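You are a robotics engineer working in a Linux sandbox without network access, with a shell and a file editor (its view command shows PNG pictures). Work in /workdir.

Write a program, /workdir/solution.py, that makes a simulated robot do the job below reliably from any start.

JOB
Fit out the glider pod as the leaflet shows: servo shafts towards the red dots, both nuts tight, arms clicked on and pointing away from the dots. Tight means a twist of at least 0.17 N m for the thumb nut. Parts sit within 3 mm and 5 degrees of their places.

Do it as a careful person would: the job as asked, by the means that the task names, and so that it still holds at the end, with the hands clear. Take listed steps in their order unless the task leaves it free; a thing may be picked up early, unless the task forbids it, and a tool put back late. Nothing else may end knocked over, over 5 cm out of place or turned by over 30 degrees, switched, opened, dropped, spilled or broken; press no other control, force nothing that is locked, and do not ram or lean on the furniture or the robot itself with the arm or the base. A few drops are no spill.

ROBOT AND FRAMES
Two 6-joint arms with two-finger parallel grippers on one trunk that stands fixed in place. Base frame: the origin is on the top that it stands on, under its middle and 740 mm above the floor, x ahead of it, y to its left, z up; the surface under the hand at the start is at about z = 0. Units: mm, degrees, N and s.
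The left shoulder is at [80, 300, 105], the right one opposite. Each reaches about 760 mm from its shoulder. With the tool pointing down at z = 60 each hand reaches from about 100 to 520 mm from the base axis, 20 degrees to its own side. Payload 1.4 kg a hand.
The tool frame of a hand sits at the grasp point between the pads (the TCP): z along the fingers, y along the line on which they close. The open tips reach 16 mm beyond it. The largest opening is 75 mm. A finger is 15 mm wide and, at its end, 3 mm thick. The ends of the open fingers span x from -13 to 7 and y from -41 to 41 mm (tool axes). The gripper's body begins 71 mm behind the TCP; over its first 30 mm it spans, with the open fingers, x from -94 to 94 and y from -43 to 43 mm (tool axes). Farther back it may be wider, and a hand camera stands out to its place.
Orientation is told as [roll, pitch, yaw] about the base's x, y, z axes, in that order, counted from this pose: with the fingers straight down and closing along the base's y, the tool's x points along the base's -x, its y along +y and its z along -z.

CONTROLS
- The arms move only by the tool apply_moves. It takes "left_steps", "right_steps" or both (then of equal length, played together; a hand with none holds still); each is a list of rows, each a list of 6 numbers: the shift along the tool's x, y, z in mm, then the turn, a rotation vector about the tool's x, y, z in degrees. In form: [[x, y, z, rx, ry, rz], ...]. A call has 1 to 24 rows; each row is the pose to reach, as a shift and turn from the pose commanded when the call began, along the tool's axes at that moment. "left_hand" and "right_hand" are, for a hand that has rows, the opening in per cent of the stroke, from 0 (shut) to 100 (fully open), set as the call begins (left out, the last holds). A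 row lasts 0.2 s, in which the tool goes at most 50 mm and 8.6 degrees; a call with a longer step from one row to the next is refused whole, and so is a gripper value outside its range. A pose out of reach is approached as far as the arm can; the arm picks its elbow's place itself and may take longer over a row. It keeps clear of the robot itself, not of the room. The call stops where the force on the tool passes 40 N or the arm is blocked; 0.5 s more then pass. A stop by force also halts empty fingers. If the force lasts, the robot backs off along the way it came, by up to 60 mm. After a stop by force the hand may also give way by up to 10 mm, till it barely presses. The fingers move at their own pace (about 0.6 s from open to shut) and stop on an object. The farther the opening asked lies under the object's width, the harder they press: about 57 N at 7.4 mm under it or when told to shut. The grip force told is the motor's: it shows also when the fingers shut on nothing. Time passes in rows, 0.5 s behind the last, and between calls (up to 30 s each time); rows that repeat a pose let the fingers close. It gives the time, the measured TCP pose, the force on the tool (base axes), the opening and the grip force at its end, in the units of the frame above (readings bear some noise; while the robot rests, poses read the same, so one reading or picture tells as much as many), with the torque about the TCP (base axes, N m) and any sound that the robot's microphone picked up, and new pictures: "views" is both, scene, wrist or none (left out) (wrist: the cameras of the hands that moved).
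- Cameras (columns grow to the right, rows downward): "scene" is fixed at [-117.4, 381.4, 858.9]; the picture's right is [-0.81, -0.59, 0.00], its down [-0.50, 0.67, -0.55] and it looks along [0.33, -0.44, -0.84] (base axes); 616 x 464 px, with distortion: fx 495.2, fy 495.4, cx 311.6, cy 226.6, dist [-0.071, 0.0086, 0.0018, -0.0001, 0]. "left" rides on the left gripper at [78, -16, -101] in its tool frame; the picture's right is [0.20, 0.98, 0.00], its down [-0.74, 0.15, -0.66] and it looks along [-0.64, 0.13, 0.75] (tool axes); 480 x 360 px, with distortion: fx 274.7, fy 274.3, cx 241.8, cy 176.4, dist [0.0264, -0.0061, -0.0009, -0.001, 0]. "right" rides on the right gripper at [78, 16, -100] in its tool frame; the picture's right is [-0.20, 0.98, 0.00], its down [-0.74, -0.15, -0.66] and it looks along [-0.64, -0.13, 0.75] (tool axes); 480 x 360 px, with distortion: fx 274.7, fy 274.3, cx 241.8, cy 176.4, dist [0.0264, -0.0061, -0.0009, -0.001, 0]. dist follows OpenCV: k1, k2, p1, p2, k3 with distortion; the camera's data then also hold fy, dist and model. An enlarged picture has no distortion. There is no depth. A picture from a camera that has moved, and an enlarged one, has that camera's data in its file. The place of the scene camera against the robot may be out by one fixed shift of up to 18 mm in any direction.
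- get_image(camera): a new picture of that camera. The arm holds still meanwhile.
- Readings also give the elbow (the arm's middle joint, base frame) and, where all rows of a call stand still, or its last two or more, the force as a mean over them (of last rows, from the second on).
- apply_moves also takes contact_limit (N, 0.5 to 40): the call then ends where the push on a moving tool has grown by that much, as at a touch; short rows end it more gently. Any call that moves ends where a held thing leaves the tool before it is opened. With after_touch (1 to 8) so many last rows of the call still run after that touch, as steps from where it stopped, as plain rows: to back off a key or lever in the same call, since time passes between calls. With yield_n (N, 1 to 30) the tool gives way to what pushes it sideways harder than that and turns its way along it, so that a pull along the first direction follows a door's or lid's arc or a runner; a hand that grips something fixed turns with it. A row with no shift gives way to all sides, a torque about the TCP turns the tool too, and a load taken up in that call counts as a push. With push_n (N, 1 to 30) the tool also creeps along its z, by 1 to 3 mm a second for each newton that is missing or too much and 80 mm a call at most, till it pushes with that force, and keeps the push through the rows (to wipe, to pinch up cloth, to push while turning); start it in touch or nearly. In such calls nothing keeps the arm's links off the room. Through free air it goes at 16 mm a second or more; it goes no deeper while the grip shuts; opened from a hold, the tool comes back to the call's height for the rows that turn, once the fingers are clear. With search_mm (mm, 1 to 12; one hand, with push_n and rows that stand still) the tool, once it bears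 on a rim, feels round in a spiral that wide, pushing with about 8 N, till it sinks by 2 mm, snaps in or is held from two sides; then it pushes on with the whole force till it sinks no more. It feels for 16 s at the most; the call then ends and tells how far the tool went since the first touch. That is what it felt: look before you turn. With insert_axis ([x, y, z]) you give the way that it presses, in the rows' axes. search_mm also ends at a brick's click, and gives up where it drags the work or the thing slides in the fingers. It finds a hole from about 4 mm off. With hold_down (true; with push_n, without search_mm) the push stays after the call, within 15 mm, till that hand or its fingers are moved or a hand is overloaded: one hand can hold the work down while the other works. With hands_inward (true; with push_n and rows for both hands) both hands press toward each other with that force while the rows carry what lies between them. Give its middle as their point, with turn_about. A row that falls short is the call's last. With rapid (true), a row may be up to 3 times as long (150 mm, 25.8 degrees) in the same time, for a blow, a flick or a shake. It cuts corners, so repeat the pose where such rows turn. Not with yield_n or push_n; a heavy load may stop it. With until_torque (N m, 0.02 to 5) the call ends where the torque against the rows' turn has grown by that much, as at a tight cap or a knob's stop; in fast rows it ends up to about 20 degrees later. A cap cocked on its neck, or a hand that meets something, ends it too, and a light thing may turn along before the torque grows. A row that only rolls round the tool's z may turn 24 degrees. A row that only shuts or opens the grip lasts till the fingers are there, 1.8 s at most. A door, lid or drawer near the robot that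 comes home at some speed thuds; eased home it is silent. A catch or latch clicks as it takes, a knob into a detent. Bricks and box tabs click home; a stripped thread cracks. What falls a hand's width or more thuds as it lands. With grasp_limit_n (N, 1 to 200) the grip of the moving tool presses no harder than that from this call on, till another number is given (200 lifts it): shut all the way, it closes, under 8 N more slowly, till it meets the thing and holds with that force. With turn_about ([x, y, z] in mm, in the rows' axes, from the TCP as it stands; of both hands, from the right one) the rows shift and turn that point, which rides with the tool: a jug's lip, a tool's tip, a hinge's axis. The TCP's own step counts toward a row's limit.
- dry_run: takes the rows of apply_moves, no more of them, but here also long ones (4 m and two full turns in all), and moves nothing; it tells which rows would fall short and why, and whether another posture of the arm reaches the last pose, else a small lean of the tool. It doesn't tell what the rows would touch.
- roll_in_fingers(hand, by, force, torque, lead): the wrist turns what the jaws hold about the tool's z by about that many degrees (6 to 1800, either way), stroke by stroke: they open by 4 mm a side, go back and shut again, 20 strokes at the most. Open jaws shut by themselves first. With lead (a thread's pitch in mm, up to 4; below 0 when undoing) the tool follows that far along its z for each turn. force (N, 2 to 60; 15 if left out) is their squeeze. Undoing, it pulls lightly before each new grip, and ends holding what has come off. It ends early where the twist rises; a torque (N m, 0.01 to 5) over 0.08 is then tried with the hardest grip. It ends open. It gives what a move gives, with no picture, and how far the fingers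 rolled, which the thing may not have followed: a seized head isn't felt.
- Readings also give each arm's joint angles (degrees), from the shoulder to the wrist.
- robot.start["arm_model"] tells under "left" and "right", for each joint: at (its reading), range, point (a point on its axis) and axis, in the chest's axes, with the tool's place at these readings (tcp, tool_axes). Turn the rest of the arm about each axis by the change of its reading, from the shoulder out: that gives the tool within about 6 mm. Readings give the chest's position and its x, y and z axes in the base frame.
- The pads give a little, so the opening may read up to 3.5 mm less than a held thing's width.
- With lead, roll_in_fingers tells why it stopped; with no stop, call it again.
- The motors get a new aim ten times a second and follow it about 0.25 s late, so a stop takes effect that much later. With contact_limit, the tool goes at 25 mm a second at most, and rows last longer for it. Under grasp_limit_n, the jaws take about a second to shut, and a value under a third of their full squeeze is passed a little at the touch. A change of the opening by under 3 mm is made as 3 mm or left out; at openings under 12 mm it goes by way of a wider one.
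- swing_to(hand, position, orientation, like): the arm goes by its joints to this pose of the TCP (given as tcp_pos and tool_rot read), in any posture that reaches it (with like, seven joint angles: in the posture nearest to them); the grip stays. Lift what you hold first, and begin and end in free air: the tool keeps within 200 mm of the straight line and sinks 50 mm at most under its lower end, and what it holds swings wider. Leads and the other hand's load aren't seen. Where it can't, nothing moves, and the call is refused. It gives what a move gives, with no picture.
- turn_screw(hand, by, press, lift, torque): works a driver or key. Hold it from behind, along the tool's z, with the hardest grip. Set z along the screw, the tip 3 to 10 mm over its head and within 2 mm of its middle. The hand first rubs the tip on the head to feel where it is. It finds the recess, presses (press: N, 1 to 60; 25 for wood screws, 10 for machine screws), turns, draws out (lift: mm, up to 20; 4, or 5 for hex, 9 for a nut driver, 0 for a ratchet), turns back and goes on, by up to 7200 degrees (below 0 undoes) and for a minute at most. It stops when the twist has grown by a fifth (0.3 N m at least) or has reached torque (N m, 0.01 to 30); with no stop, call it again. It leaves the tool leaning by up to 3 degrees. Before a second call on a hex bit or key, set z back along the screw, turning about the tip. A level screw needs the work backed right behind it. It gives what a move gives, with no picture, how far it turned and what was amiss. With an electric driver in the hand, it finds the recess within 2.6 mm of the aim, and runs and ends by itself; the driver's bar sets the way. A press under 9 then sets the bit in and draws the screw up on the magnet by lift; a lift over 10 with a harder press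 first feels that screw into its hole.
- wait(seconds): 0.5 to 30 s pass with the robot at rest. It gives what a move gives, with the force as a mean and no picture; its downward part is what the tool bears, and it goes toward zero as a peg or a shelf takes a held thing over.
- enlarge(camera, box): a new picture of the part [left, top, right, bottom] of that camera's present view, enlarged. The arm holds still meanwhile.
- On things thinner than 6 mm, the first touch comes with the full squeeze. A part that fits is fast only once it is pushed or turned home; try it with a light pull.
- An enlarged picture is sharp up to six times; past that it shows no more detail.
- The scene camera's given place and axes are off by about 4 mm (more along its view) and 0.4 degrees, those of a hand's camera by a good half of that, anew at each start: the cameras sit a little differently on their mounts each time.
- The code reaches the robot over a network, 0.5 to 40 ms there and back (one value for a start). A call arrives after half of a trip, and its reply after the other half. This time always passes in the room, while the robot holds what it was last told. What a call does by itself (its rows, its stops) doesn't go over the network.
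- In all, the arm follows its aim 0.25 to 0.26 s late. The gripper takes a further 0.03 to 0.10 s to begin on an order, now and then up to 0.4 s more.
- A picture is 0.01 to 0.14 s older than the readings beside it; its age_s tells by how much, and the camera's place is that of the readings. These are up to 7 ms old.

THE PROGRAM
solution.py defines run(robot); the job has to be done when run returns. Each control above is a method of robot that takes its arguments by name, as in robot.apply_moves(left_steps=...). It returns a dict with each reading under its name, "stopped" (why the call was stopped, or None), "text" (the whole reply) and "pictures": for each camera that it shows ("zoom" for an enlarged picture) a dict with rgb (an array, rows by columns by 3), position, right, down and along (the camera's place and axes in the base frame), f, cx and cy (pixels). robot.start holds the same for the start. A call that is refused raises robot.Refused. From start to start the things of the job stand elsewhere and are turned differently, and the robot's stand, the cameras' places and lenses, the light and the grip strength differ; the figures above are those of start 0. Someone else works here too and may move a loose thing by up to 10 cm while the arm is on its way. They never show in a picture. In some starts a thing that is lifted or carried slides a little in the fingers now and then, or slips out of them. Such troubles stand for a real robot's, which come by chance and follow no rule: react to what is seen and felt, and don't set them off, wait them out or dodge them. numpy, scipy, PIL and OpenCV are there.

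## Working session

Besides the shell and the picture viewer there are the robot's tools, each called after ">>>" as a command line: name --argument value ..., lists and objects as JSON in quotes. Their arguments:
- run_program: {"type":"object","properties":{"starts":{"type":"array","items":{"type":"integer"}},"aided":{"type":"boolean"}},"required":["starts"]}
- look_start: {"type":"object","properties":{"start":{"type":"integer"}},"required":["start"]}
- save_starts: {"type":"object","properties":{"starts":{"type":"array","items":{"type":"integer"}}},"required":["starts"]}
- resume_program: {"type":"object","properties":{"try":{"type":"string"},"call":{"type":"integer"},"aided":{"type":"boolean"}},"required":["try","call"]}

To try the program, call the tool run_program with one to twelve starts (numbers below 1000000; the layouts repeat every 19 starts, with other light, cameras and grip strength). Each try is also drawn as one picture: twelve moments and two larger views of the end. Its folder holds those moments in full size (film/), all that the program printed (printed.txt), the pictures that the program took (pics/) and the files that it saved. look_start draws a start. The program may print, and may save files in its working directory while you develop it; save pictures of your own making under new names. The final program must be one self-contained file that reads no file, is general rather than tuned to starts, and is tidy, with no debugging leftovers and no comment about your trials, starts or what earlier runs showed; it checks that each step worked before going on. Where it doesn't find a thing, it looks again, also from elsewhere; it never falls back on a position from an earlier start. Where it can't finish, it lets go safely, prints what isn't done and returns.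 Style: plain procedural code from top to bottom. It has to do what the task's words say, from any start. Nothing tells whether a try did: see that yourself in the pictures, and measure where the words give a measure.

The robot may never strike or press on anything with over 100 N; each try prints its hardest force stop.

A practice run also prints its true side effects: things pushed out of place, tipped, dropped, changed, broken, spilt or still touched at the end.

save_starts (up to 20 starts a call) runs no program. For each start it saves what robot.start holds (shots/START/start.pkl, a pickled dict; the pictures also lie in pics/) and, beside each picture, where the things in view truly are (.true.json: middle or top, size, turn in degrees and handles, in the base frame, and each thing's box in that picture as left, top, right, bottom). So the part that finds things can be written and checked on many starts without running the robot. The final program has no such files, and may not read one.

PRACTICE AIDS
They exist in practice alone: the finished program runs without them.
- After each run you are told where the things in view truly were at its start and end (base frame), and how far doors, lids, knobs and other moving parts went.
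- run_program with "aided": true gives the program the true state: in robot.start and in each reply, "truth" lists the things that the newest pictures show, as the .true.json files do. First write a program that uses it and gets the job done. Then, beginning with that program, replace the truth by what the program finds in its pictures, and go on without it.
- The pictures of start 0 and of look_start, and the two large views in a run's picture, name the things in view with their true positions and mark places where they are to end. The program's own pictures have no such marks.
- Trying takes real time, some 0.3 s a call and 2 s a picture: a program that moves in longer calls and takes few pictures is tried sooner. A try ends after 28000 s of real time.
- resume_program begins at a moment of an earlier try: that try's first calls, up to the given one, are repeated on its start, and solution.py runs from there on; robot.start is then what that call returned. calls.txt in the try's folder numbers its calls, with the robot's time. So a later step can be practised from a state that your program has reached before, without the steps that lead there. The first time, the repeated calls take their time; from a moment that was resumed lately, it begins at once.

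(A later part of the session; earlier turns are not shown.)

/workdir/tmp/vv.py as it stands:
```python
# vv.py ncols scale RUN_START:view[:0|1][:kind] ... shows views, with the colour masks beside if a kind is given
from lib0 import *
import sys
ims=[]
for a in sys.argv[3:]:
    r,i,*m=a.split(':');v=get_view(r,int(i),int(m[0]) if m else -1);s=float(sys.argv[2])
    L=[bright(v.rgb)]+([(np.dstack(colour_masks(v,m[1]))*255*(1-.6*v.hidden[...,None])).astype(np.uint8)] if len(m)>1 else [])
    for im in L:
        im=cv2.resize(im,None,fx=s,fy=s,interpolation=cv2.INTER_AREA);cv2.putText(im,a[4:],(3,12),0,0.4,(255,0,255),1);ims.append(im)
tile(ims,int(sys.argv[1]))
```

>>> run_program --starts '[219,220,221,222,223,224,225,226,227,228,229,230]'

```text
start 219: the program ran to its end; ended at 1318 s after 1193 calls; force stops 0; side effects: none; picture: runs/047_start219/film.png
truly, at the start (base frame, mm): standard servo middle [350.0, 331.0, 23.0], turned -117.0 degrees; standard servo middle [397.0, 216.0, 23.0], turned 125.0 degrees; standard servo middle [546.0, 315.0, 23.0], turned -169.0 degrees; clamp frame middle [414.0, -35.0, 18.0], turned -90.0 degrees; receiver battery middle [267.0, 314.0, 15.0], turned -20.0 degrees; servo arm middle [282.0, -193.0, 21.0], turned -90.0 degrees; servo arm middle [334.0, -193.0, 21.0], turned -90.0 degrees; servo arm middle [386.0, -193.0, 21.0], turned -90.0 degrees; thumb nut middle [271.0, -335.0, 7.0], turned 26.0 degrees; thumb nut middle [475.0, -190.0, 7.0], turned -93.0 degrees; top spar middle [394.0, 393.0, 15.0], turned 0.0 degrees; top spar middle [394.0, 424.0, 15.0], turned 0.0 degrees; trailing edge strip middle [394.0, 455.0, 18.0], turned 0.0 degrees; leading edge strip middle [394.0,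 486.0, 20.0], turned 0.0 degrees; slotted spar middle [394.0, 517.0, 19.0], turned 0.0 degrees; slotted spar middle [394.0, 548.0, 19.0], turned 0.0 degrees
truly, at the end (base frame, mm): standard servo middle [285.0, 5.0, 53.0], turned -90.0 degrees; standard servo middle [285.0, 95.0, 53.0], turned -90.0 degrees; standard servo middle [285.0, 50.0, 53.0], turned -90.0 degrees; clamp frame middle [286.0, 50.0, 60.0], turned -90.0 degrees; receiver battery middle [285.0, 202.0, 57.0], turned -90.0 degrees; servo arm middle [285.0, 95.0, 76.0], turned -90.0 degrees; servo arm middle [285.0, 50.0, 76.0], turned -89.0 degrees; servo arm middle [285.0, 5.0, 76.0], turned -90.0 degrees; thumb nut middle [285.0, -40.0, 69.0], turned 93.0 degrees; thumb nut middle [285.0, 140.0, 69.0], turned 117.0 degrees; top spar middle [394.0, 393.0, 15.0], turned 0.0 degrees; top spar middle [394.0, 424.0, 15.0], turned 0.0 degrees; trailing edge strip middle [394.0, 455.0, 18.0], turned 0.0 degrees; leading edge strip middle [394.0, 486.0, 20.0], turned 0.0 degrees; slotted spar middle [394.0, 517.0, 19.0], turned 0.0 degrees; slotted spar middle [394.0, 548.0, 19.0], turned 0.0 degrees
The pod is fitted out.

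start 220: the program ran to its end; ended at 1453 s after 1086 calls; force stops 0; side effects: none; picture: runs/047_start220/film.png
truly, at the start (base frame, mm): standard servo middle [355.0, 378.0, 23.0], turned -128.0 degrees; standard servo middle [438.0, 341.0, 23.0], turned -5.0 degrees; standard servo middle [472.0, 127.0, 23.0], turned 4.0 degrees; clamp frame middle [414.0, 15.0, 18.0], turned -90.0 degrees; receiver battery middle [391.0, 184.0, 15.0], turned -105.0 degrees; servo arm middle [282.0, -143.0, 21.0], turned -90.0 degrees; servo arm middle [334.0, -143.0, 21.0], turned -90.0 degrees; servo arm middle [386.0, -143.0, 21.0], turned -90.0 degrees; thumb nut middle [335.0, -179.0, 15.0], turned -165.0 degrees; thumb nut middle [353.0, -8.0, 7.0], turned -139.0 degrees; top spar middle [394.0, 443.0, 15.0], turned 0.0 degrees; top spar middle [394.0, 474.0, 15.0], turned 0.0 degrees; trailing edge strip middle [394.0, 505.0, 18.0], turned 0.0 degrees; leading edge strip middle [394.0, 536.0, 20.0], turned 0.0 degrees; slotted spar middle [394.0, 567.0, 19.0], turned 0.0 degrees; glider leaflet middle [654.0, 115.0, 133.0], turned -90.0 degrees
truly, at the end (base frame, mm): standard servo middle [285.0, 100.0, 53.0], turned -90.0 degrees; standard servo middle [285.0, 145.0, 53.0], turned -90.0 degrees; standard servo middle [285.0, 55.0, 53.0], turned -90.0 degrees; clamp frame middle [286.0, 101.0, 60.0], turned -90.0 degrees; receiver battery middle [285.0, 252.0, 57.0], turned 90.0 degrees; servo arm middle [285.0, 100.0, 76.0], turned -89.0 degrees; servo arm middle [285.0, 145.0, 76.0], turned -90.0 degrees; servo arm middle [285.0, 55.0, 76.0], turned -89.0 degrees; thumb nut middle [285.0, 10.0, 69.0], turned -88.0 degrees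; thumb nut middle [285.0, 190.0, 69.0], turned 156.0 degrees; top spar middle [394.0, 443.0, 15.0], turned 0.0 degrees; top spar middle [394.0, 474.0, 15.0], turned 0.0 degrees; trailing edge strip middle [394.0, 505.0, 18.0], turned 0.0 degrees; leading edge strip middle [394.0, 536.0, 20.0], turned 0.0 degrees; slotted spar middle [394.0, 567.0, 19.0], turned 0.0 degrees; slotted spar middle [394.0, 598.0, 19.0], turned 0.0 degrees
The pod is fitted out.

start 221: the program ran to its end; ended at 1349 s after 1074 calls; force stops 0; side effects: none; picture: runs/047_start221/film.png
truly, at the start (base frame, mm): standard servo middle [440.0, 201.0, 23.0], turned -95.0 degrees; standard servo middle [474.0, 320.0, 23.0], turned -139.0 degrees; standard servo middle [101.0, 48.0, 23.0], turned -68.0 degrees; clamp frame middle [414.0, 15.0, 18.0], turned -90.0 degrees; receiver battery middle [492.0, -66.0, 15.0], turned 27.0 degrees; servo arm middle [282.0, -143.0, 21.0], turned -90.0 degrees; servo arm middle [334.0, -143.0, 21.0], turned -90.0 degrees; servo arm middle [386.0, -143.0, 21.0], turned -90.0 degrees; thumb nut middle [149.0, -111.0, 7.0], turned -177.0 degrees; thumb nut middle [498.0, -146.0, 7.0], turned -54.0 degrees; top spar middle [394.0, 443.0, 15.0], turned 0.0 degrees; top spar middle [394.0, 474.0, 15.0], turned 0.0 degrees; trailing edge strip middle [394.0, 505.0, 18.0], turned 0.0 degrees; leading edge strip middle [394.0, 536.0, 20.0], turned 0.0 degrees; slotted spar middle [394.0, 567.0, 19.0], turned 0.0 degrees; slotted spar middle [394.0, 598.0, 19.0], turned 0.0 degrees
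truly, at the end (base frame, mm): standard servo middle [285.0, 55.0, 53.0], turned -90.0 degrees; standard servo middle [285.0, 100.0, 53.0], turned -90.0 degrees; standard servo middle [285.0, 145.0, 53.0], turned -90.0 degrees; clamp frame middle [286.0, 100.0, 60.0], turned -90.0 degrees; receiver battery middle [492.0, -66.0, 15.0], turned 27.0 degrees; servo arm middle [285.0, 100.0, 76.0], turned -90.0 degrees; servo arm middle [285.0, 55.0, 76.0], turned -91.0 degrees; thumb nut middle [285.0, 10.0, 69.0], turned -137.0 degrees; thumb nut middle [285.0, 190.0, 69.0], turned -20.0 degrees; top spar middle [394.0, 443.0, 15.0], turned 0.0 degrees; top spar middle [394.0, 474.0, 15.0], turned 0.0 degrees; trailing edge strip middle [394.0, 505.0, 18.0], turned 0.0 degrees; leading edge strip middle [394.0, 536.0, 20.0], turned 0.0 degrees; slotted spar middle [394.0, 567.0, 19.0], turned 0.0 degrees; slotted spar middle [394.0, 598.0, 19.0], turned 0.0 degrees
Stopped: no arm is to be found within reach. Not fitted: arm (1), battery (1).

start 222: the program ran to its end; ended at 1321 s after 1127 calls; force stops 0; side effects: none; picture: runs/047_start222/film.png
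truly, at the start (base frame, mm): standard servo middle [323.0, 294.0, 23.0], turned 1.0 degrees; standard servo middle [480.0, 20.0, 23.0], turned -157.0 degrees; standard servo middle [389.0, 197.0, 23.0], turned -15.0 degrees; clamp frame middle [414.0, -35.0, 18.0], turned -90.0 degrees; receiver battery middle [452.0, 181.0, 15.0], turned 108.0 degrees; servo arm middle [282.0, -193.0, 21.0], turned -90.0 degrees; servo arm middle [334.0, -193.0, 21.0], turned -90.0 degrees; servo arm middle [386.0, -193.0, 21.0], turned -90.0 degrees; thumb nut middle [411.0, -247.0, 15.0], turned 14.0 degrees; thumb nut middle [336.0, -123.0, 7.0], turned 151.0 degrees; top spar middle [394.0, 393.0, 15.0], turned 0.0 degrees; top spar middle [394.0, 424.0, 15.0], turned 0.0 degrees; trailing edge strip middle [394.0, 455.0, 18.0], turned 0.0 degrees; leading edge strip middle [394.0, 486.0, 20.0], turned 0.0 degrees; slotted spar middle [394.0, 517.0, 19.0], turned 0.0 degrees; slotted spar middle [394.0, 548.0, 19.0], turned 0.0 degrees
truly, at the end (base frame, mm): standard servo middle [285.0, 95.0, 53.0], turned -90.0 degrees; standard servo middle [285.0, 50.0, 53.0], turned -90.0 degrees; standard servo middle [285.0, 5.0, 53.0], turned -90.0 degrees; clamp frame middle [286.0, 50.0, 60.0], turned -90.0 degrees; receiver battery middle [285.0, 202.0, 57.0], turned -90.0 degrees; servo arm middle [285.0, 95.0, 76.0], turned -90.0 degrees; servo arm middle [285.0, 50.0, 76.0], turned -90.0 degrees; servo arm middle [285.0, 6.0, 76.0], turned -91.0 degrees; thumb nut middle [285.0, 140.0, 69.0], turned -154.0 degrees; thumb nut middle [285.0, -40.0, 69.0], turned -165.0 degrees; top spar middle [394.0, 393.0, 15.0], turned 0.0 degrees; top spar middle [394.0, 424.0,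 15.0], turned 0.0 degrees; trailing edge strip middle [394.0, 455.0, 18.0], turned 0.0 degrees; leading edge strip middle [394.0, 486.0, 20.0], turned 0.0 degrees; slotted spar middle [394.0, 517.0, 19.0], turned 0.0 degrees; slotted spar middle [394.0, 548.0, 19.0], turned 0.0 degrees
The pod is fitted out.

start 223: the program ran to its end; ended at 1181 s after 1225 calls; force stops 5, the hardest at 49 N; side effects: none; picture: runs/047_start223/film.png
truly, at the start (base frame, mm): standard servo middle [294.0, 269.0, 23.0], turned -69.0 degrees; standard servo middle [398.0, 82.0, 23.0], turned -25.0 degrees; standard servo middle [349.0, -248.0, 23.0], turned 105.0 degrees; clamp frame middle [314.0, -85.0, 18.0], turned -90.0 degrees; receiver battery middle [405.0, 218.0, 15.0], turned 173.0 degrees; servo arm middle [182.0, -243.0, 21.0], turned -90.0 degrees; servo arm middle [234.0, -243.0, 21.0], turned -90.0 degrees; servo arm middle [286.0, -243.0, 21.0], turned -90.0 degrees; thumb nut middle [227.0, -306.0, 15.0], turned 144.0 degrees; top spar middle [294.0, 343.0, 15.0], turned 0.0 degrees; top spar middle [294.0, 374.0, 15.0], turned 0.0 degrees; trailing edge strip middle [294.0, 405.0, 18.0], turned 0.0 degrees; leading edge strip middle [294.0, 436.0, 20.0], turned 0.0 degrees; slotted spar middle [294.0, 467.0, 19.0], turned 0.0 degrees; slotted spar middle [294.0, 498.0, 19.0], turned 0.0 degrees; glider leaflet middle [538.0, -63.0, 133.0], turned -90.0 degrees
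truly, at the end (base frame, mm): standard servo middle [185.0, 0.0, 53.0], turned -90.0 degrees; standard servo middle [185.0, 45.0, 53.0], turned -90.0 degrees; standard servo middle [185.0, -45.0, 53.0], turned -90.0 degrees; clamp frame middle [185.0, 1.0, 60.0], turned -90.0 degrees; receiver battery middle [405.0, 218.0, 15.0], turned 173.0 degrees; servo arm middle [182.0, -243.0, 21.0], turned -90.0 degrees; servo arm middle [234.0, -243.0, 21.0], turned -90.0 degrees; servo arm middle [286.0, -243.0, 21.0], turned -90.0 degrees; thumb nut middle [208.0, -176.0, 7.0], turned 38.0 degrees; thumb nut middle [185.0, -90.0, 69.0], turned -106.0 degrees; top spar middle [294.0, 374.0, 15.0], turned 0.0 degrees; trailing edge strip middle [294.0, 405.0, 18.0], turned 0.0 degrees; top spar middle [294.0, 343.0, 15.0], turned 0.0 degrees; leading edge strip middle [294.0, 436.0, 20.0], turned 0.0 degrees; slotted spar middle [294.0, 467.0, 19.0], turned 0.0 degrees; slotted spar middle [294.0, 498.0, 19.0], turned 0.0 degrees
Stopped: the nut doesn't go into its place. Not fitted: nut (1), arm (3), battery (1).

start 224: the program ran to its end; ended at 1561 s after 1236 calls; force stops 0; side effects: none; picture: runs/047_start224/film.png
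truly, at the start (base frame, mm): standard servo middle [254.0, -94.0, 23.0], turned 7.0 degrees; standard servo middle [390.0, 26.0, 23.0], turned -77.0 degrees; standard servo middle [397.0, -142.0, 23.0], turned 43.0 degrees; clamp frame middle [314.0, -135.0, 18.0], turned -90.0 degrees; receiver battery middle [310.0, 74.0, 15.0], turned -171.0 degrees; servo arm middle [182.0, -293.0, 21.0], turned -90.0 degrees; servo arm middle [234.0, -293.0, 21.0], turned -90.0 degrees; servo arm middle [286.0, -293.0, 21.0], turned -90.0 degrees; thumb nut middle [365.0, -339.0, 7.0], turned -3.0 degrees; thumb nut middle [377.0, -219.0, 7.0], turned 94.0 degrees; top spar middle [294.0, 293.0, 15.0], turned 0.0 degrees; top spar middle [294.0, 324.0, 15.0], turned 0.0 degrees; trailing edge strip middle [294.0, 355.0, 18.0], turned 0.0 degrees; leading edge strip middle [294.0, 386.0, 20.0], turned 0.0 degrees; slotted spar middle [294.0, 417.0, 19.0], turned 0.0 degrees; slotted spar middle [294.0, 448.0, 19.0], turned 0.0 degrees
truly, at the end (base frame, mm): standard servo middle [185.0, -50.0, 53.0], turned -90.0 degrees; standard servo middle [185.0, -5.0, 53.0], turned -90.0 degrees; standard servo middle [185.0, -95.0, 53.0], turned -90.0 degrees; clamp frame middle [185.0, -49.0, 60.0], turned -90.0 degrees; receiver battery middle [185.0, 102.0, 57.0], turned 89.0 degrees; servo arm middle [184.0, -4.0, 76.0], turned -93.0 degrees; servo arm middle [184.0, -50.0, 76.0], turned -90.0 degrees; servo arm middle [185.0, -95.0, 76.0], turned -90.0 degrees; thumb nut middle [185.0, 40.0, 69.0], turned -154.0 degrees; leading edge strip middle [294.0, 386.0, 20.0], turned 0.0 degrees; trailing edge strip middle [294.0, 355.0, 18.0], turned 0.0 degrees; slotted spar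 middle [294.0, 417.0, 19.0], turned 0.0 degrees; top spar middle [294.0, 324.0, 15.0], turned 0.0 degrees; slotted spar middle [294.0, 448.0, 19.0], turned 0.0 degrees; top spar middle [294.0, 293.0, 15.0], turned 0.0 degrees; wing joiner rod middle [367.0, 575.0, 24.0], turned -90.0 degrees
The pod is fitted out.

start 225: the program ran to its end; ended at 1199 s after 1003 calls; force stops 0; side effects: none; picture: runs/047_start225/film.png
truly, at the start (base frame, mm): standard servo middle [508.0, 136.0, 23.0], turned -23.0 degrees; standard servo middle [380.0, 176.0, 23.0], turned -162.0 degrees; clamp frame middle [414.0, -135.0, 18.0], turned -90.0 degrees; receiver battery middle [483.0, 239.0, 15.0], turned 20.0 degrees; servo arm middle [282.0, -293.0, 21.0], turned -90.0 degrees; servo arm middle [334.0, -293.0, 21.0], turned -90.0 degrees; servo arm middle [386.0, -293.0, 21.0], turned -90.0 degrees; thumb nut middle [207.0, -399.0, 7.0], turned 122.0 degrees; thumb nut middle [467.0, -303.0, 7.0], turned 161.0 degrees; top spar middle [394.0, 293.0, 15.0], turned 0.0 degrees; top spar middle [394.0, 324.0, 15.0], turned 0.0 degrees; trailing edge strip middle [394.0, 355.0, 18.0], turned 0.0 degrees; leading edge strip middle [394.0, 386.0, 20.0], turned 0.0 degrees; slotted spar middle [394.0, 417.0, 19.0], turned 0.0 degrees; slotted spar middle [394.0, 448.0, 19.0], turned 0.0 degrees; glider leaflet middle [627.0, -156.0, 133.0], turned -85.0 degrees
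truly, at the end (base frame, mm): standard servo middle [285.0, -95.0, 53.0], turned -90.0 degrees; standard servo middle [285.0, -5.0, 53.0], turned -90.0 degrees; standard servo middle [285.0, -50.0, 53.0], turned -90.0 degrees; clamp frame middle [285.0, -49.0, 60.0], turned 90.0 degrees; receiver battery middle [285.0, 102.0, 57.0], turned -90.0 degrees; servo arm middle [284.0, -5.0, 76.0], turned -90.0 degrees; servo arm middle [285.0, -50.0, 76.0], turned -90.0 degrees; servo arm middle [285.0, -95.0, 76.0], turned -90.0 degrees; thumb nut middle [285.0, -140.0, 69.0], turned 167.0 degrees; thumb nut middle [285.0, 40.0, 69.0], turned 167.0 degrees; trailing edge strip middle [394.0, 355.0, 18.0], turned 0.0 degrees; leading edge strip middle [394.0, 386.0, 20.0], turned 0.0 degrees; top spar middle [394.0, 324.0, 15.0], turned 0.0 degrees; slotted spar middle [394.0, 417.0, 19.0], turned 0.0 degrees; top spar middle [394.0, 293.0, 15.0], turned 0.0 degrees; slotted spar middle [394.0, 448.0, 19.0], turned 0.0 degrees
The pod is fitted out.

start 226: the program ran to its end; ended at 1241 s after 1160 calls; force stops 0; side effects: none; picture: runs/047_start226/film.png
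truly, at the start (base frame, mm): standard servo middle [256.0, 293.0, 23.0], turned 45.0 degrees; standard servo middle [258.0, 108.0, 23.0], turned 21.0 degrees; clamp frame middle [314.0, -85.0, 18.0], turned -90.0 degrees; receiver battery middle [290.0, 211.0, 15.0], turned -170.0 degrees; servo arm middle [182.0, -243.0, 21.0], turned -90.0 degrees; servo arm middle [234.0, -243.0, 21.0], turned -90.0 degrees; servo arm middle [286.0, -243.0, 21.0], turned -90.0 degrees; thumb nut middle [121.0, -199.0, 7.0], turned -40.0 degrees; thumb nut middle [129.0, -355.0, 7.0], turned 127.0 degrees; top spar middle [294.0, 343.0, 15.0], turned 0.0 degrees; top spar middle [294.0, 374.0, 15.0], turned 0.0 degrees; trailing edge strip middle [294.0, 405.0, 18.0], turned 0.0 degrees; leading edge strip middle [294.0, 436.0, 20.0], turned 0.0 degrees; slotted spar middle [294.0, 467.0, 19.0], turned 0.0 degrees; slotted spar middle [294.0, 498.0, 19.0], turned 0.0 degrees; glider leaflet middle [527.0, 70.0, 133.0], turned -96.0 degrees
truly, at the end (base frame, mm): standard servo middle [185.0, 0.0, 53.0], turned -90.0 degrees; standard servo middle [185.0, 45.0, 53.0], turned -90.0 degrees; standard servo middle [185.0, -45.0, 53.0], turned -90.0 degrees; clamp frame middle [186.0, 0.0, 60.0], turned -90.0 degrees; receiver battery middle [186.0, 153.0, 57.0], turned 90.0 degrees; servo arm middle [185.0, -45.0, 76.0], turned -89.0 degrees; servo arm middle [185.0, 0.0, 76.0], turned -90.0 degrees; servo arm middle [185.0, 45.0, 76.0], turned -89.0 degrees; thumb nut middle [185.0, -90.0, 69.0], turned -34.0 degrees; thumb nut middle [185.0, 90.0, 69.0], turned 81.0 degrees; top spar middle [294.0, 374.0, 15.0], turned 0.0 degrees; trailing edge strip middle [294.0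, 405.0, 18.0], turned 0.0 degrees; top spar middle [294.0, 343.0, 15.0], turned 0.0 degrees; leading edge strip middle [294.0, 436.0, 20.0], turned 0.0 degrees; slotted spar middle [294.0, 467.0, 19.0], turned 0.0 degrees; glider leaflet middle [527.0, 70.0, 133.0], turned -96.0 degrees
The pod is fitted out.

start 227: the program ran to its end; ended at 1261 s after 1196 calls; force stops 0; side effects: none; picture: runs/047_start227/film.png
truly, at the start (base frame, mm): standard servo middle [479.0, 274.0, 23.0], turned -33.0 degrees; standard servo middle [448.0, 53.0, 23.0], turned 102.0 degrees; standard servo middle [348.0, 233.0, 23.0], turned -174.0 degrees; clamp frame middle [414.0, -85.0, 18.0], turned -90.0 degrees; receiver battery middle [494.0, -7.0, 15.0], turned -125.0 degrees; servo arm middle [282.0, -243.0, 21.0], turned -90.0 degrees; servo arm middle [334.0, -243.0, 21.0], turned -90.0 degrees; servo arm middle [386.0, -243.0, 21.0], turned -90.0 degrees; thumb nut middle [206.0, -199.0, 7.0], turned 34.0 degrees; thumb nut middle [268.0, -281.0, 15.0], turned -109.0 degrees; top spar middle [394.0, 343.0, 15.0], turned 0.0 degrees; top spar middle [394.0, 374.0, 15.0], turned 0.0 degrees; trailing edge strip middle [394.0, 405.0, 18.0], turned 0.0 degrees; leading edge strip middle [394.0, 436.0, 20.0], turned 0.0 degrees; slotted spar middle [394.0, 467.0, 19.0], turned 0.0 degrees; slotted spar middle [394.0, 498.0, 19.0], turned 0.0 degrees
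truly, at the end (base frame, mm): standard servo middle [285.0, -45.0, 53.0], turned -90.0 degrees; standard servo middle [285.0, 45.0, 53.0], turned -90.0 degrees; standard servo middle [285.0, 0.0, 53.0], turned -90.0 degrees; clamp frame middle [285.0, 0.0, 60.0], turned -90.0 degrees; receiver battery middle [285.0, 151.0, 57.0], turned -90.0 degrees; servo arm middle [284.0, 45.0, 76.0], turned -90.0 degrees; servo arm middle [284.0, 0.0, 76.0], turned -89.0 degrees; servo arm middle [284.0, -45.0, 76.0], turned -90.0 degrees; thumb nut middle [285.0, -90.0, 69.0], turned -92.0 degrees; thumb nut middle [285.0, 90.0, 69.0], turned 110.0 degrees; top spar middle [394.0, 374.0, 15.0], turned 0.0 degrees; trailing edge strip middle [394.0, 405.0, 18.0], turned 0.0 degrees; top spar middle [394.0, 343.0, 15.0], turned 0.0 degrees; leading edge strip middle [394.0, 436.0, 20.0], turned 0.0 degrees; slotted spar middle [394.0, 467.0, 19.0], turned 0.0 degrees; slotted spar middle [394.0, 498.0, 19.0], turned 0.0 degrees
The pod is fitted out.

start 228: the program ran to its end; ended at 1481 s after 1199 calls; force stops 0; side effects: none; picture: runs/047_start228/film.png
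truly, at the start (base frame, mm): standard servo middle [398.0, -132.0, 23.0], turned -71.0 degrees; standard servo middle [324.0, 120.0, 23.0], turned 137.0 degrees; clamp frame middle [314.0, -85.0, 18.0], turned -90.0 degrees; receiver battery middle [245.0, 281.0, 15.0], turned -135.0 degrees; servo arm middle [182.0, -243.0, 21.0], turned -90.0 degrees; servo arm middle [234.0, -243.0, 21.0], turned -90.0 degrees; servo arm middle [286.0, -243.0, 21.0], turned -90.0 degrees; thumb nut middle [404.0, -300.0, 7.0], turned 134.0 degrees; thumb nut middle [226.0, -365.0, 7.0], turned -72.0 degrees; top spar middle [294.0, 343.0, 15.0], turned 0.0 degrees; top spar middle [294.0, 374.0, 15.0], turned 0.0 degrees; trailing edge strip middle [294.0, 405.0, 18.0], turned 0.0 degrees; leading edge strip middle [294.0, 436.0, 20.0], turned 0.0 degrees; slotted spar middle [294.0, 467.0, 19.0], turned 0.0 degrees; slotted spar middle [294.0, 498.0, 19.0], turned 0.0 degrees; glider leaflet middle [543.0, -30.0, 133.0], turned -90.0 degrees
truly, at the end (base frame, mm): standard servo middle [185.0, 0.0, 53.0], turned -90.0 degrees; standard servo middle [185.0, 45.0, 53.0], turned -90.0 degrees; standard servo middle [185.0, -45.0, 53.0], turned -90.0 degrees; clamp frame middle [185.0, 1.0, 60.0], turned -90.0 degrees; receiver battery middle [185.0, 153.0, 57.0], turned 90.0 degrees; servo arm middle [184.0, -45.0, 76.0], turned -90.0 degrees; servo arm middle [185.0, 45.0, 76.0], turned -89.0 degrees; servo arm middle [185.0, 0.0, 76.0], turned -89.0 degrees; thumb nut middle [185.0, 90.0, 69.0], turned 4.0 degrees; thumb nut middle [185.0, -90.0, 69.0], turned -135.0 degrees; top spar middle [294.0, 374.0, 15.0], turned 0.0 degrees; trailing edge strip middle [294.0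, 405.0, 18.0], turned 0.0 degrees; top spar middle [294.0, 343.0, 15.0], turned 0.0 degrees; leading edge strip middle [294.0, 436.0, 20.0], turned 0.0 degrees; slotted spar middle [294.0, 467.0, 19.0], turned 0.0 degrees; slotted spar middle [294.0, 498.0, 19.0], turned 0.0 degrees
The pod is fitted out.

start 229: the program ran to its end; ended at 1212 s after 1056 calls; force stops 0; side effects: none; picture: runs/047_start229/film.png
truly, at the start (base frame, mm): standard servo middle [464.0, 234.0, 23.0], turned 32.0 degrees; standard servo middle [419.0, 136.0, 23.0], turned -106.0 degrees; clamp frame middle [414.0, -85.0, 18.0], turned -90.0 degrees; receiver battery middle [397.0, 225.0, 15.0], turned 45.0 degrees; servo arm middle [282.0, -243.0, 21.0], turned -90.0 degrees; servo arm middle [334.0, -243.0, 21.0], turned -90.0 degrees; servo arm middle [386.0, -243.0, 21.0], turned -90.0 degrees; thumb nut middle [483.0, -55.0, 7.0], turned 13.0 degrees; thumb nut middle [243.0, -318.0, 7.0], turned -38.0 degrees; top spar middle [394.0, 343.0, 15.0], turned 0.0 degrees; top spar middle [394.0, 374.0, 15.0], turned 0.0 degrees; trailing edge strip middle [394.0, 405.0, 18.0], turned 0.0 degrees; leading edge strip middle [394.0, 436.0, 20.0], turned 0.0 degrees; slotted spar middle [394.0, 467.0, 19.0], turned 0.0 degrees; slotted spar middle [394.0, 498.0, 19.0], turned 0.0 degrees; glider leaflet middle [620.0, -39.0, 133.0], turned -89.0 degrees
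truly, at the end (base frame, mm): standard servo middle [285.0, 45.0, 53.0], turned -90.0 degrees; standard servo middle [285.0, 0.0, 53.0], turned -90.0 degrees; standard servo middle [285.0, -45.0, 53.0], turned -90.0 degrees; clamp frame middle [285.0, 0.0, 60.0], turned 90.0 degrees; receiver battery middle [285.0, 153.0, 57.0], turned -90.0 degrees; servo arm middle [285.0, 45.0, 76.0], turned -89.0 degrees; servo arm middle [285.0, 0.0, 76.0], turned -90.0 degrees; servo arm middle [285.0, -45.0, 76.0], turned -89.0 degrees; thumb nut middle [285.0, 90.0, 69.0], turned -146.0 degrees; thumb nut middle [285.0, -90.0, 69.0], turned -120.0 degrees; top spar middle [394.0, 374.0, 15.0], turned 0.0 degrees; trailing edge strip middle [394.0, 405.0, 18.0], turned 0.0 degrees; top spar middle [394.0, 343.0, 15.0], turned 0.0 degrees; leading edge strip middle [394.0, 436.0, 20.0], turned 0.0 degrees; slotted spar middle [394.0, 467.0, 19.0], turned 0.0 degrees; slotted spar middle [394.0, 498.0, 19.0], turned 0.0 degrees
The pod is fitted out.

start 230: the program ran to its end; ended at 1290 s after 1049 calls; force stops 0; side effects: none; picture: runs/047_start230/film.png
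truly, at the start (base frame, mm): standard servo middle [323.0, 241.0, 23.0], turned -85.0 degrees; standard servo middle [341.0, -197.0, 23.0], turned -41.0 degrees; clamp frame middle [414.0, -85.0, 18.0], turned -90.0 degrees; receiver battery middle [511.0, 268.0, 15.0], turned -158.0 degrees; servo arm middle [282.0, -243.0, 21.0], turned -90.0 degrees; servo arm middle [334.0, -243.0, 21.0], turned -90.0 degrees; servo arm middle [386.0, -243.0, 21.0], turned -90.0 degrees; thumb nut middle [191.0, -229.0, 7.0], turned 152.0 degrees; thumb nut middle [472.0, -175.0, 7.0], turned -85.0 degrees; top spar middle [394.0, 343.0, 15.0], turned 0.0 degrees; top spar middle [394.0, 374.0, 15.0], turned 0.0 degrees; trailing edge strip middle [394.0, 405.0, 18.0], turned 0.0 degrees; leading edge strip middle [394.0, 436.0, 20.0], turned 0.0 degrees; slotted spar middle [394.0, 467.0, 19.0], turned 0.0 degrees; slotted spar middle [394.0, 498.0, 19.0], turned 0.0 degrees; wing joiner rod middle [467.0, 625.0, 24.0], turned -90.0 degrees
truly, at the end (base frame, mm): standard servo middle [285.0, 45.0, 53.0], turned -90.0 degrees; standard servo middle [285.0, 0.0, 53.0], turned -90.0 degrees; standard servo middle [285.0, -45.0, 53.0], turned -90.0 degrees; clamp frame middle [286.0, 0.0, 60.0], turned -90.0 degrees; receiver battery middle [285.0, 153.0, 57.0], turned 90.0 degrees; servo arm middle [285.0, 45.0, 76.0], turned -89.0 degrees; servo arm middle [285.0, 0.0, 76.0], turned -90.0 degrees; servo arm middle [285.0, -45.0, 76.0], turned -90.0 degrees; thumb nut middle [285.0, -90.0, 69.0], turned 80.0 degrees; thumb nut middle [285.0, 90.0, 69.0], turned 171.0 degrees; top spar middle [394.0, 374.0, 15.0], turned 0.0 degrees; top spar middle [394.0, 343.0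, 15.0], turned 0.0 degrees; trailing edge strip middle [394.0, 405.0, 18.0], turned 0.0 degrees; leading edge strip middle [394.0, 436.0, 20.0], turned 0.0 degrees; slotted spar middle [394.0, 467.0, 19.0], turned 0.0 degrees
The pod is fitted out.
```

```bash
cd /workdir; python tmp/sm.py 047 900
```

```text
219 The pod is fitted out. ::  |s#120L STOP(#137 the held thing left the tool; the commanded pose)  |s#169L/12  |s#221L/24 g g  |s#271L relay g  |s#333L  |f#373R  |n#494R  |n#651R relay  |n#762L g  |a#925R  |a#976R/12  |a#1042R/12 g  |b#1113L
220 The pod is fitted out. ::  |s#119L  |s#164L  |s#208L  |f#257L g  |n#301R  |n#435L g  |a#591R/12  |a#651L/34 g CLICK!  |a#773L re re re re STOP(#921 it sank and bears again, or is held from two sid)  |a#928L/24 PICK!  |a#950R/34  |b#1011L
221 Stopped: no arm is to be found within reach. Not fitted: arm (1), battery (1). ::  |s#132L g g  |s#200L  |s#251L/-12  |f#294L g  |n#458L g g  |n#594R/-12 relay g  |n#626L g g  |a#777R/12 re  |a#871L/12 survey survey survey survey survey survey
222 The pod is fitted out. ::  |s#122L g  |s#166L/24  |s#215L relay  |s#259L  |f#309R  |n#362R  |n#513R relay  |n#632L g g  |a#791R  |a#854R  |a#917R/12  |b#973L/-24 IN_PLACE!  |b#1046L
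223 Stopped: the nut doesn't go into its place. Not fitted: nut (1), arm (3), battery (1). ::  |s#141L STOP(#158 the held thing left the tool; the commanded pose)  |s#190R  |s#232L  |s#286L  |f#331R  |n#475R  |n#636R relay PICK!  |n#675R PICK!  |n#714R PICK!  |n#753R PICK!  |n#792R PICK!  |n#830R STOP(#839 the force on the tool passed its limit at 48 N () PICK!  |n#867R PICK!  |n#905R PICK!  |n#938R STOP(#944 the force on the tool passed its limit at 40 N () PICK!  |n#975R PICK!  |n#1013R STOP(#1018 the force on the tool passed its limit at 40 N () PICK!  |n#1043R STOP(#1053 the force on the tool passed its limit at 49 N () PICK!  |n#1083R PICK!  |n#1120R PICK!  |n#1160R PICK!  |n#1198R STOP(#1207 the force on the tool passed its limit at 49 N () PICK!
224 The pod is fitted out. ::  |s#121R g  |s#168R/12  |s#217L/34 g  |f#267R  |n#321R  |n#454R PICK!  |n#496R LINE! ENTER!  |n#569R LINE! ENTER!  |n#664R LINE! ENTER!  |n#742R LINE! ENTER!  |n#819R g  |a#990R  |a#1049R  |a#1101R/-12  |b#1161L
225 The pod is fitted out. ::  |s#123R/12 g  |s#162L/12  |s#210L/12 relay  |s#238L  |f#279R re  |n#443R  |n#584R g g  |a#762R  |a#827R  |a#880R  |b#935L
226 The pod is fitted out. ::  |s#147L  |s#215L  |s#257L relay  |s#287L  |f#324R g  |n#422R  |n#589R/-37 relay  |n#680R relay  |n#773L g  |a#939R  |a#990R  |a#1034R  |b#1095L
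227 The pod is fitted out. ::  |s#123L/12 g  |s#165L  |s#207L/12 relay  |s#235L  |f#274R  |n#443R  |n#644R relay  |n#753L g  |a#925R  |a#977R  |a#1028R  |b#1076R/24 PICK!  |b#1122L/24 g
228 The pod is fitted out. ::  |s#121L STOP(#138 the held thing left the tool; the commanded pose)  |s#171L PICK!  |s#191L/12 g  |s#231R/12  |s#275R relay  |s#325L/-25 relay  |s#375L  |f#423R  |n#542R  |n#691R relay  |n#720L PICK!  |n#762L g  |a#927R  |a#992R  |a#1048R  |b#1121L
229 The pod is fitted out. ::  |s#123L/12 g g  |s#165L  |s#214L relay g  |s#247L  |f#286R  |n#401R  |n#543R relay  |n#632L g  |a#789R g g re  |a#878R  |a#931R/12  |b#980L
230 The pod is fitted out. ::  |s#123R  |s#167L  |s#211L relay  |s#268R/-12  |f#317R  |n#420R  |n#550R relay  |n#579L PICK!  |n#622L g  |a#791R  |a#857R  |a#925R  |b#980L/12
```

```bash
cd /workdir && awk '/WAY #636/,/WAY #714/' runs/047_start223/log.txt | cut -c1-190 | head -50; grep stock runs/047_start223/log.txt;  awk '/WAY #830/,/WAY #867/' runs/047_start223/log.txt | cut -c1-230 | head -20
```

```text
WAY #636 nut right 24 0 False o43 [ 214.4  -174.37    6.07] 116.03 
    v94 find_again sh 0.61 54 [ 3.55 -0.63 -3.36  0.    0.    0.  ]
    v94 find_again sh 0.60 53 [ 3.56 -0.63 -3.32  0.    0.    0.  ]
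  #641 near True [ 28.6 -14.3 136.   55.9  90.3  73.2] [-2.14 -0.29 -0.33 -0.4  -0.22  0.15] F [-0.4 -0.6  1.6] M [-0.02  0.06  0.03] w 42.90 0.00 t 721.80
    v95 find_again sh 0.47 41 [-1.05 -0.4  -4.22 -0.   -0.    0.  ]
    v95 find_again sh 0.45 40 [-0.71 -0.37 -3.77  0.   -0.    0.  ]
  #644 pick False  F [-0.8  0.8  0.7] M [ 0.    0.03 -0.02] w 42.90 0.10 t 722.80
  around [('battery', 407, 227, 3), ('nut?', 540, -154, 1), ('arm', 251, -237, 16), ('arm', 198, -237, 15), ('arm', 303, -236, 14), ('nut?', 552, -139, 2), ('nut', 215, -170, -2)]
CK 660
WAY #675 nut right 24 0 True o43 [ 215.42 -170.49   -2.  ] 43.08 
    v99 find_again sh 0.57 50 [-1.72  1.16  3.74 -0.    0.   -0.  ]
    v99 find_again sh 0.57 50 [-1.72  1.13  3.67 -0.    0.   -0.  ]
  #680 near True [ 29.7 -13.  135.3  55.1  90.2  67.1] [-0.36  0.74 -0.51 -0.55 -0.32 -0.01] F [3.9 1.1 1.7] M [-0.02  0.02  0.03] w 43.10 0.00 t 750.90
    v100 find_again sh 0.33 29 [-0.    2.21  1.25 -0.   -0.   -0.  ]
    v100 find_again sh 0.33 29 [ 0.03  1.95  0.92 -0.   -0.   -0.  ]
  #683 pick False  F [ 0.7 -0.4  0.8] M [-0.05  0.02 -0.04] w 43.10 0.00 t 751.90
  around [('battery', 407, 227, 3), ('nut?', 540, -154, 1), ('arm', 251, -237, 16), ('arm', 198, -237, 15), ('arm', 303, -236, 14), ('nut?', 552, -139, 2), ('nut', 215, -170, -2)]
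CK 699
WAY #714 nut right 24 0 True o43 [ 215.08 -170.3    -2.  ] 42.56 
stock [('pod', 188, 6), ('battery', 407, 230), ('servo', 400, 89), ('servo', 295, 279), ('servo', 355, -243), ('nut?', 540, -154), ('nut', 237, -313), ('arm', 252, -240), ('arm', 199, -239), ('frame', 319, -80), ('arm', 304, -237), ('nut?', 552, -139), ('nut', 214, -174)]
WAY #830 nut right 24 0 True o43 [ 214.91 -170.57   -2.  ] 44.46 
    v119 find_again sh 0.64 56 [-0.96  1.1   4.29 -0.    0.   -0.01]
    v119 find_again sh 0.65 57 [-0.93  1.14  4.4  -0.    0.   -0.01]
  #835 near True [ 28.9 -18.3 133.6  61.2  90.   85. ] [  0.42   2.99 -22.95  -1.64  -0.05   0.08] F [ 1.8 -2.4 21.9] M [-0.33  0.55  0.05] w 43.30 0.60 t 869.30
    v120 find_again sh 0.66 58 [-0.8  -0.62 -5.28  0.   -0.    0.01]
    v120 find_again sh 0.66 58 [-0.8  -0.63 -5.31  0.   -0.    0.01]
  #839 apply_moves STOP stopped in row 1 (right hand): the force on the tool passed its limit at 48 N (the readings are from after the stop); the commanded pose is now the measured one stopped in row 1 (right hand): the force on t
  #839 near False [ 27.7 -18.4 133.9  62.5  88.4  83.3] [  2.08  -3.87 -27.71  -0.23   1.69  -0.44] F [-0.5 -0.9  1.4] M [-0.01  0.08  0.09] w 43.30 0.00 t 871.30
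  #839 pick False  F [-0.5 -0.9  1.4] M [-0.01  0.08  0.09] w 43.30 0.00 t 871.30
  around [('battery', 407, 227, 3), ('nut?', 540, -154, 1), ('arm', 251, -237, 16), ('arm', 199, -237, 16), ('arm', 302, -236, 14), ('nut?', 552, -139, 2), ('nut', 215, -170, -2)]
CK 855
WAY #867 nut right 24 0 True o43 [ 215.2  -170.17   -2.  ] 44.43 
```

```bash
cd /workdir && grep stock runs/047_start221/log.txt; grep "WAY\|around" runs/047_start221/log.txt | cut -c1-200
```

```text
stock [('pod', 287, 79), ('servo', 440, 184), ('frame', 419, -2), ('servo', 105, 20), ('nut', 157, -137), ('servo', 471, 303), ('nut', 512, -162), ('battery', 498, -77), ('arm', 353, -163), ('arm', 301, -163)]
WAY #132 servo left 20 0 True o39 [439.84 183.83   1.17] -4.37 
WAY #200 servo left 20 0 True o39 [470.66 302.7    1.45] -45.61 
WAY #251 servo left 20 -12 True o39 [104.82  19.74   1.44] 23.15 
WAY #294 frame left 56 0 True o75 [419.27  -1.59  15.19] 91.51 
WAY #458 nut left 24 0 True o43 [ 156.98 -137.03   -2.  ] 59.62 
WAY #594 nut right 24 -12 False o43 [ 511.69 -161.94   -1.34] 8.17 
WAY #626 nut left 24 0 True o43 [ 360.99 -104.48   -0.55] 133.17 
WAY #777 arm right 11.60 12 True o30 [ 353.28 -163.35   16.57] 1.31 
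WAY #871 arm left 11.60 12 True o30 [ 300.58 -163.38   17.35] 0.68 
```

```bash
cd /workdir/tmp && OMP_NUM_THREADS=1 python vv.py 3 0.9 047_223:94:0 047_223:95:0 047_223:95:1 047_223:99:0 047_223:100:0 047_223:100:1 047_223:119:0 047_223:120:0 047_223:96:0; grep "near" ../runs/047_start223/log.txt | tail -20 | cut -c1-150
```

```text
  #480 near True [-17.3 -21.2 139.9  59.5  90.1  70.1] [ 0.56  0.3  -1.82 -0.44 -0.16 -0.3 ] F [ 1.8 -1.3  2.3] M [0.05 0.07 0.06] w 42.90 0.00 t 439.
  #641 near True [ 28.6 -14.3 136.   55.9  90.3  73.2] [-2.14 -0.29 -0.33 -0.4  -0.22  0.15] F [-0.4 -0.6  1.6] M [-0.02  0.06  0.03] w 42.90 0.00 t 7
  #680 near True [ 29.7 -13.  135.3  55.1  90.2  67.1] [-0.36  0.74 -0.51 -0.55 -0.32 -0.01] F [3.9 1.1 1.7] M [-0.02  0.02  0.03] w 43.10 0.00 t 750.
  #719 near True [ 31.7  -9.1 133.2  53.6  90.2  50. ] [-0.67  1.89 -0.41 -0.21 -0.28  0.38] F [2.2 1.8 1.6] M [-0.02  0.08  0.  ] w 43.10 0.10 t 780.
  #758 near True [ 29.4 -13.  135.5  55.1  90.3  67.6] [-1.52 -0.03 -0.03 -0.35 -0.33  0.16] F [0.2 0.1 1.5] M [-0.01  0.02 -0.05] w 43.30 0.00 t 810.
  #797 near True [ 31.7  -9.3 133.2  53.8  90.1  49.8] [-0.06  1.42 -1.4  -0.21 -0.27  0.08] F [ 1.5 -1.2  0.6] M [-0.05  0.01 -0.02] w 42.70 0.10 t 8
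  #835 near True [ 28.9 -18.3 133.6  61.2  90.   85. ] [  0.42   2.99 -22.95  -1.64  -0.05   0.08] F [ 1.8 -2.4 21.9] M [-0.33  0.55  0.05] w 43.30 0.
  #839 near False [ 27.7 -18.4 133.9  62.5  88.4  83.3] [  2.08  -3.87 -27.71  -0.23   1.69  -0.44] F [-0.5 -0.9  1.4] M [-0.01  0.08  0.09] w 43.30 0
  #872 near True [ 29.8 -13.  135.1  55.4  90.2  65.9] [-0.23 -0.77 -0.64 -0.36 -0.29  0.14] F [-0.2  0.1  3. ] M [-0.02  0.04  0.05] w 42.70 0.00 t 8
  #910 near True [ 29.9 -13.1 135.1  55.7  90.4  67.6] [-0.03 -0.12 -1.39 -0.14 -0.34  0.08] F [2.8 0.3 1.9] M [-0.07  0.05  0.  ] w 43.10 0.10 t 929.
  #944 near False [ 28.7 -16.5 132.4  61.9  90.1  83. ] [ -0.75   3.21 -22.11  -0.25  -0.09   0.13] F [-0.2 -1.1  1.2] M [0.02 0.03 0.  ] w 43.60 0.10
  #980 near True [ 31.5  -9.4 133.5  53.6  90.1  49.8] [ 0.34  0.53  0.08 -0.21 -0.07  0.03] F [ 0.2 -1.1  1.2] M [-0.02  0.03 -0.01] w 42.90 0.10 t 9
  #1018 near False [ 28.6 -16.6 132.5  62.1  90.2  84. ] [ -0.93   3.04 -23.24  -0.05  -0.12  -0.02] F [-1.1 -0.6 -1.5] M [ 0.01 -0.02 -0.02] w 42.90 
  #1049 near True [ 29.  -18.  133.6  61.2  90.   85. ] [  0.7    2.85 -21.85  -1.34  -0.06   0.05] F [ 1.5 -4.7 24.8] M [-0.34  0.67  0.12] w 42.90 1
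  #1053 near False [ 28.  -18.2 133.7  62.6  89.   83.7] [  0.25  -2.68 -27.71  -0.14   1.08  -0.2 ] F [ 1.3 -0.8  1.2] M [-0.06  0.08  0.02] w 42.70 
  #1088 near True [ 29.4 -12.6 134.5  55.7  90.2  65.4] [-2.09  0.63 -2.08 -0.37 -0.26  0.04] F [-0.5  0.4  2.2] M [-0.05  0.06 -0.03] w 43.30 0.10 t 
  #1125 near True [ 29.8 -12.5 134.7  55.6  90.3  66.3] [-0.64  0.62 -1.32 -0.16 -0.2   0.17] F [-0.8 -0.1  1.9] M [0.02 0.08 0.01] w 42.90 0.00 t 110
  #1165 near True [ 31.3  -9.6 133.1  54.1  90.1  49.9] [-0.28  0.41 -2.41 -0.22 -0.17  0.45] F [-0.4  0.7  0. ] M [0.03 0.   0.  ] w 42.50 0.10 t 112
  #1203 near True [ 28.7 -18.1 133.9  61.   90.   85.1] [ -0.05   2.34 -20.58  -1.34  -0.06   0.04] F [ 4.1 -5.8 23.2] M [-0.33  0.65  0.16] w 43.10 0
  #1207 near False [ 27.9 -18.5 134.1  62.7  89.3  84.2] [ -0.71  -4.72 -26.54   0.05   0.76  -0.12] F [ 0.7 -0.7  2.4] M [0.01 0.1  0.02] w 43.10 0.0
```

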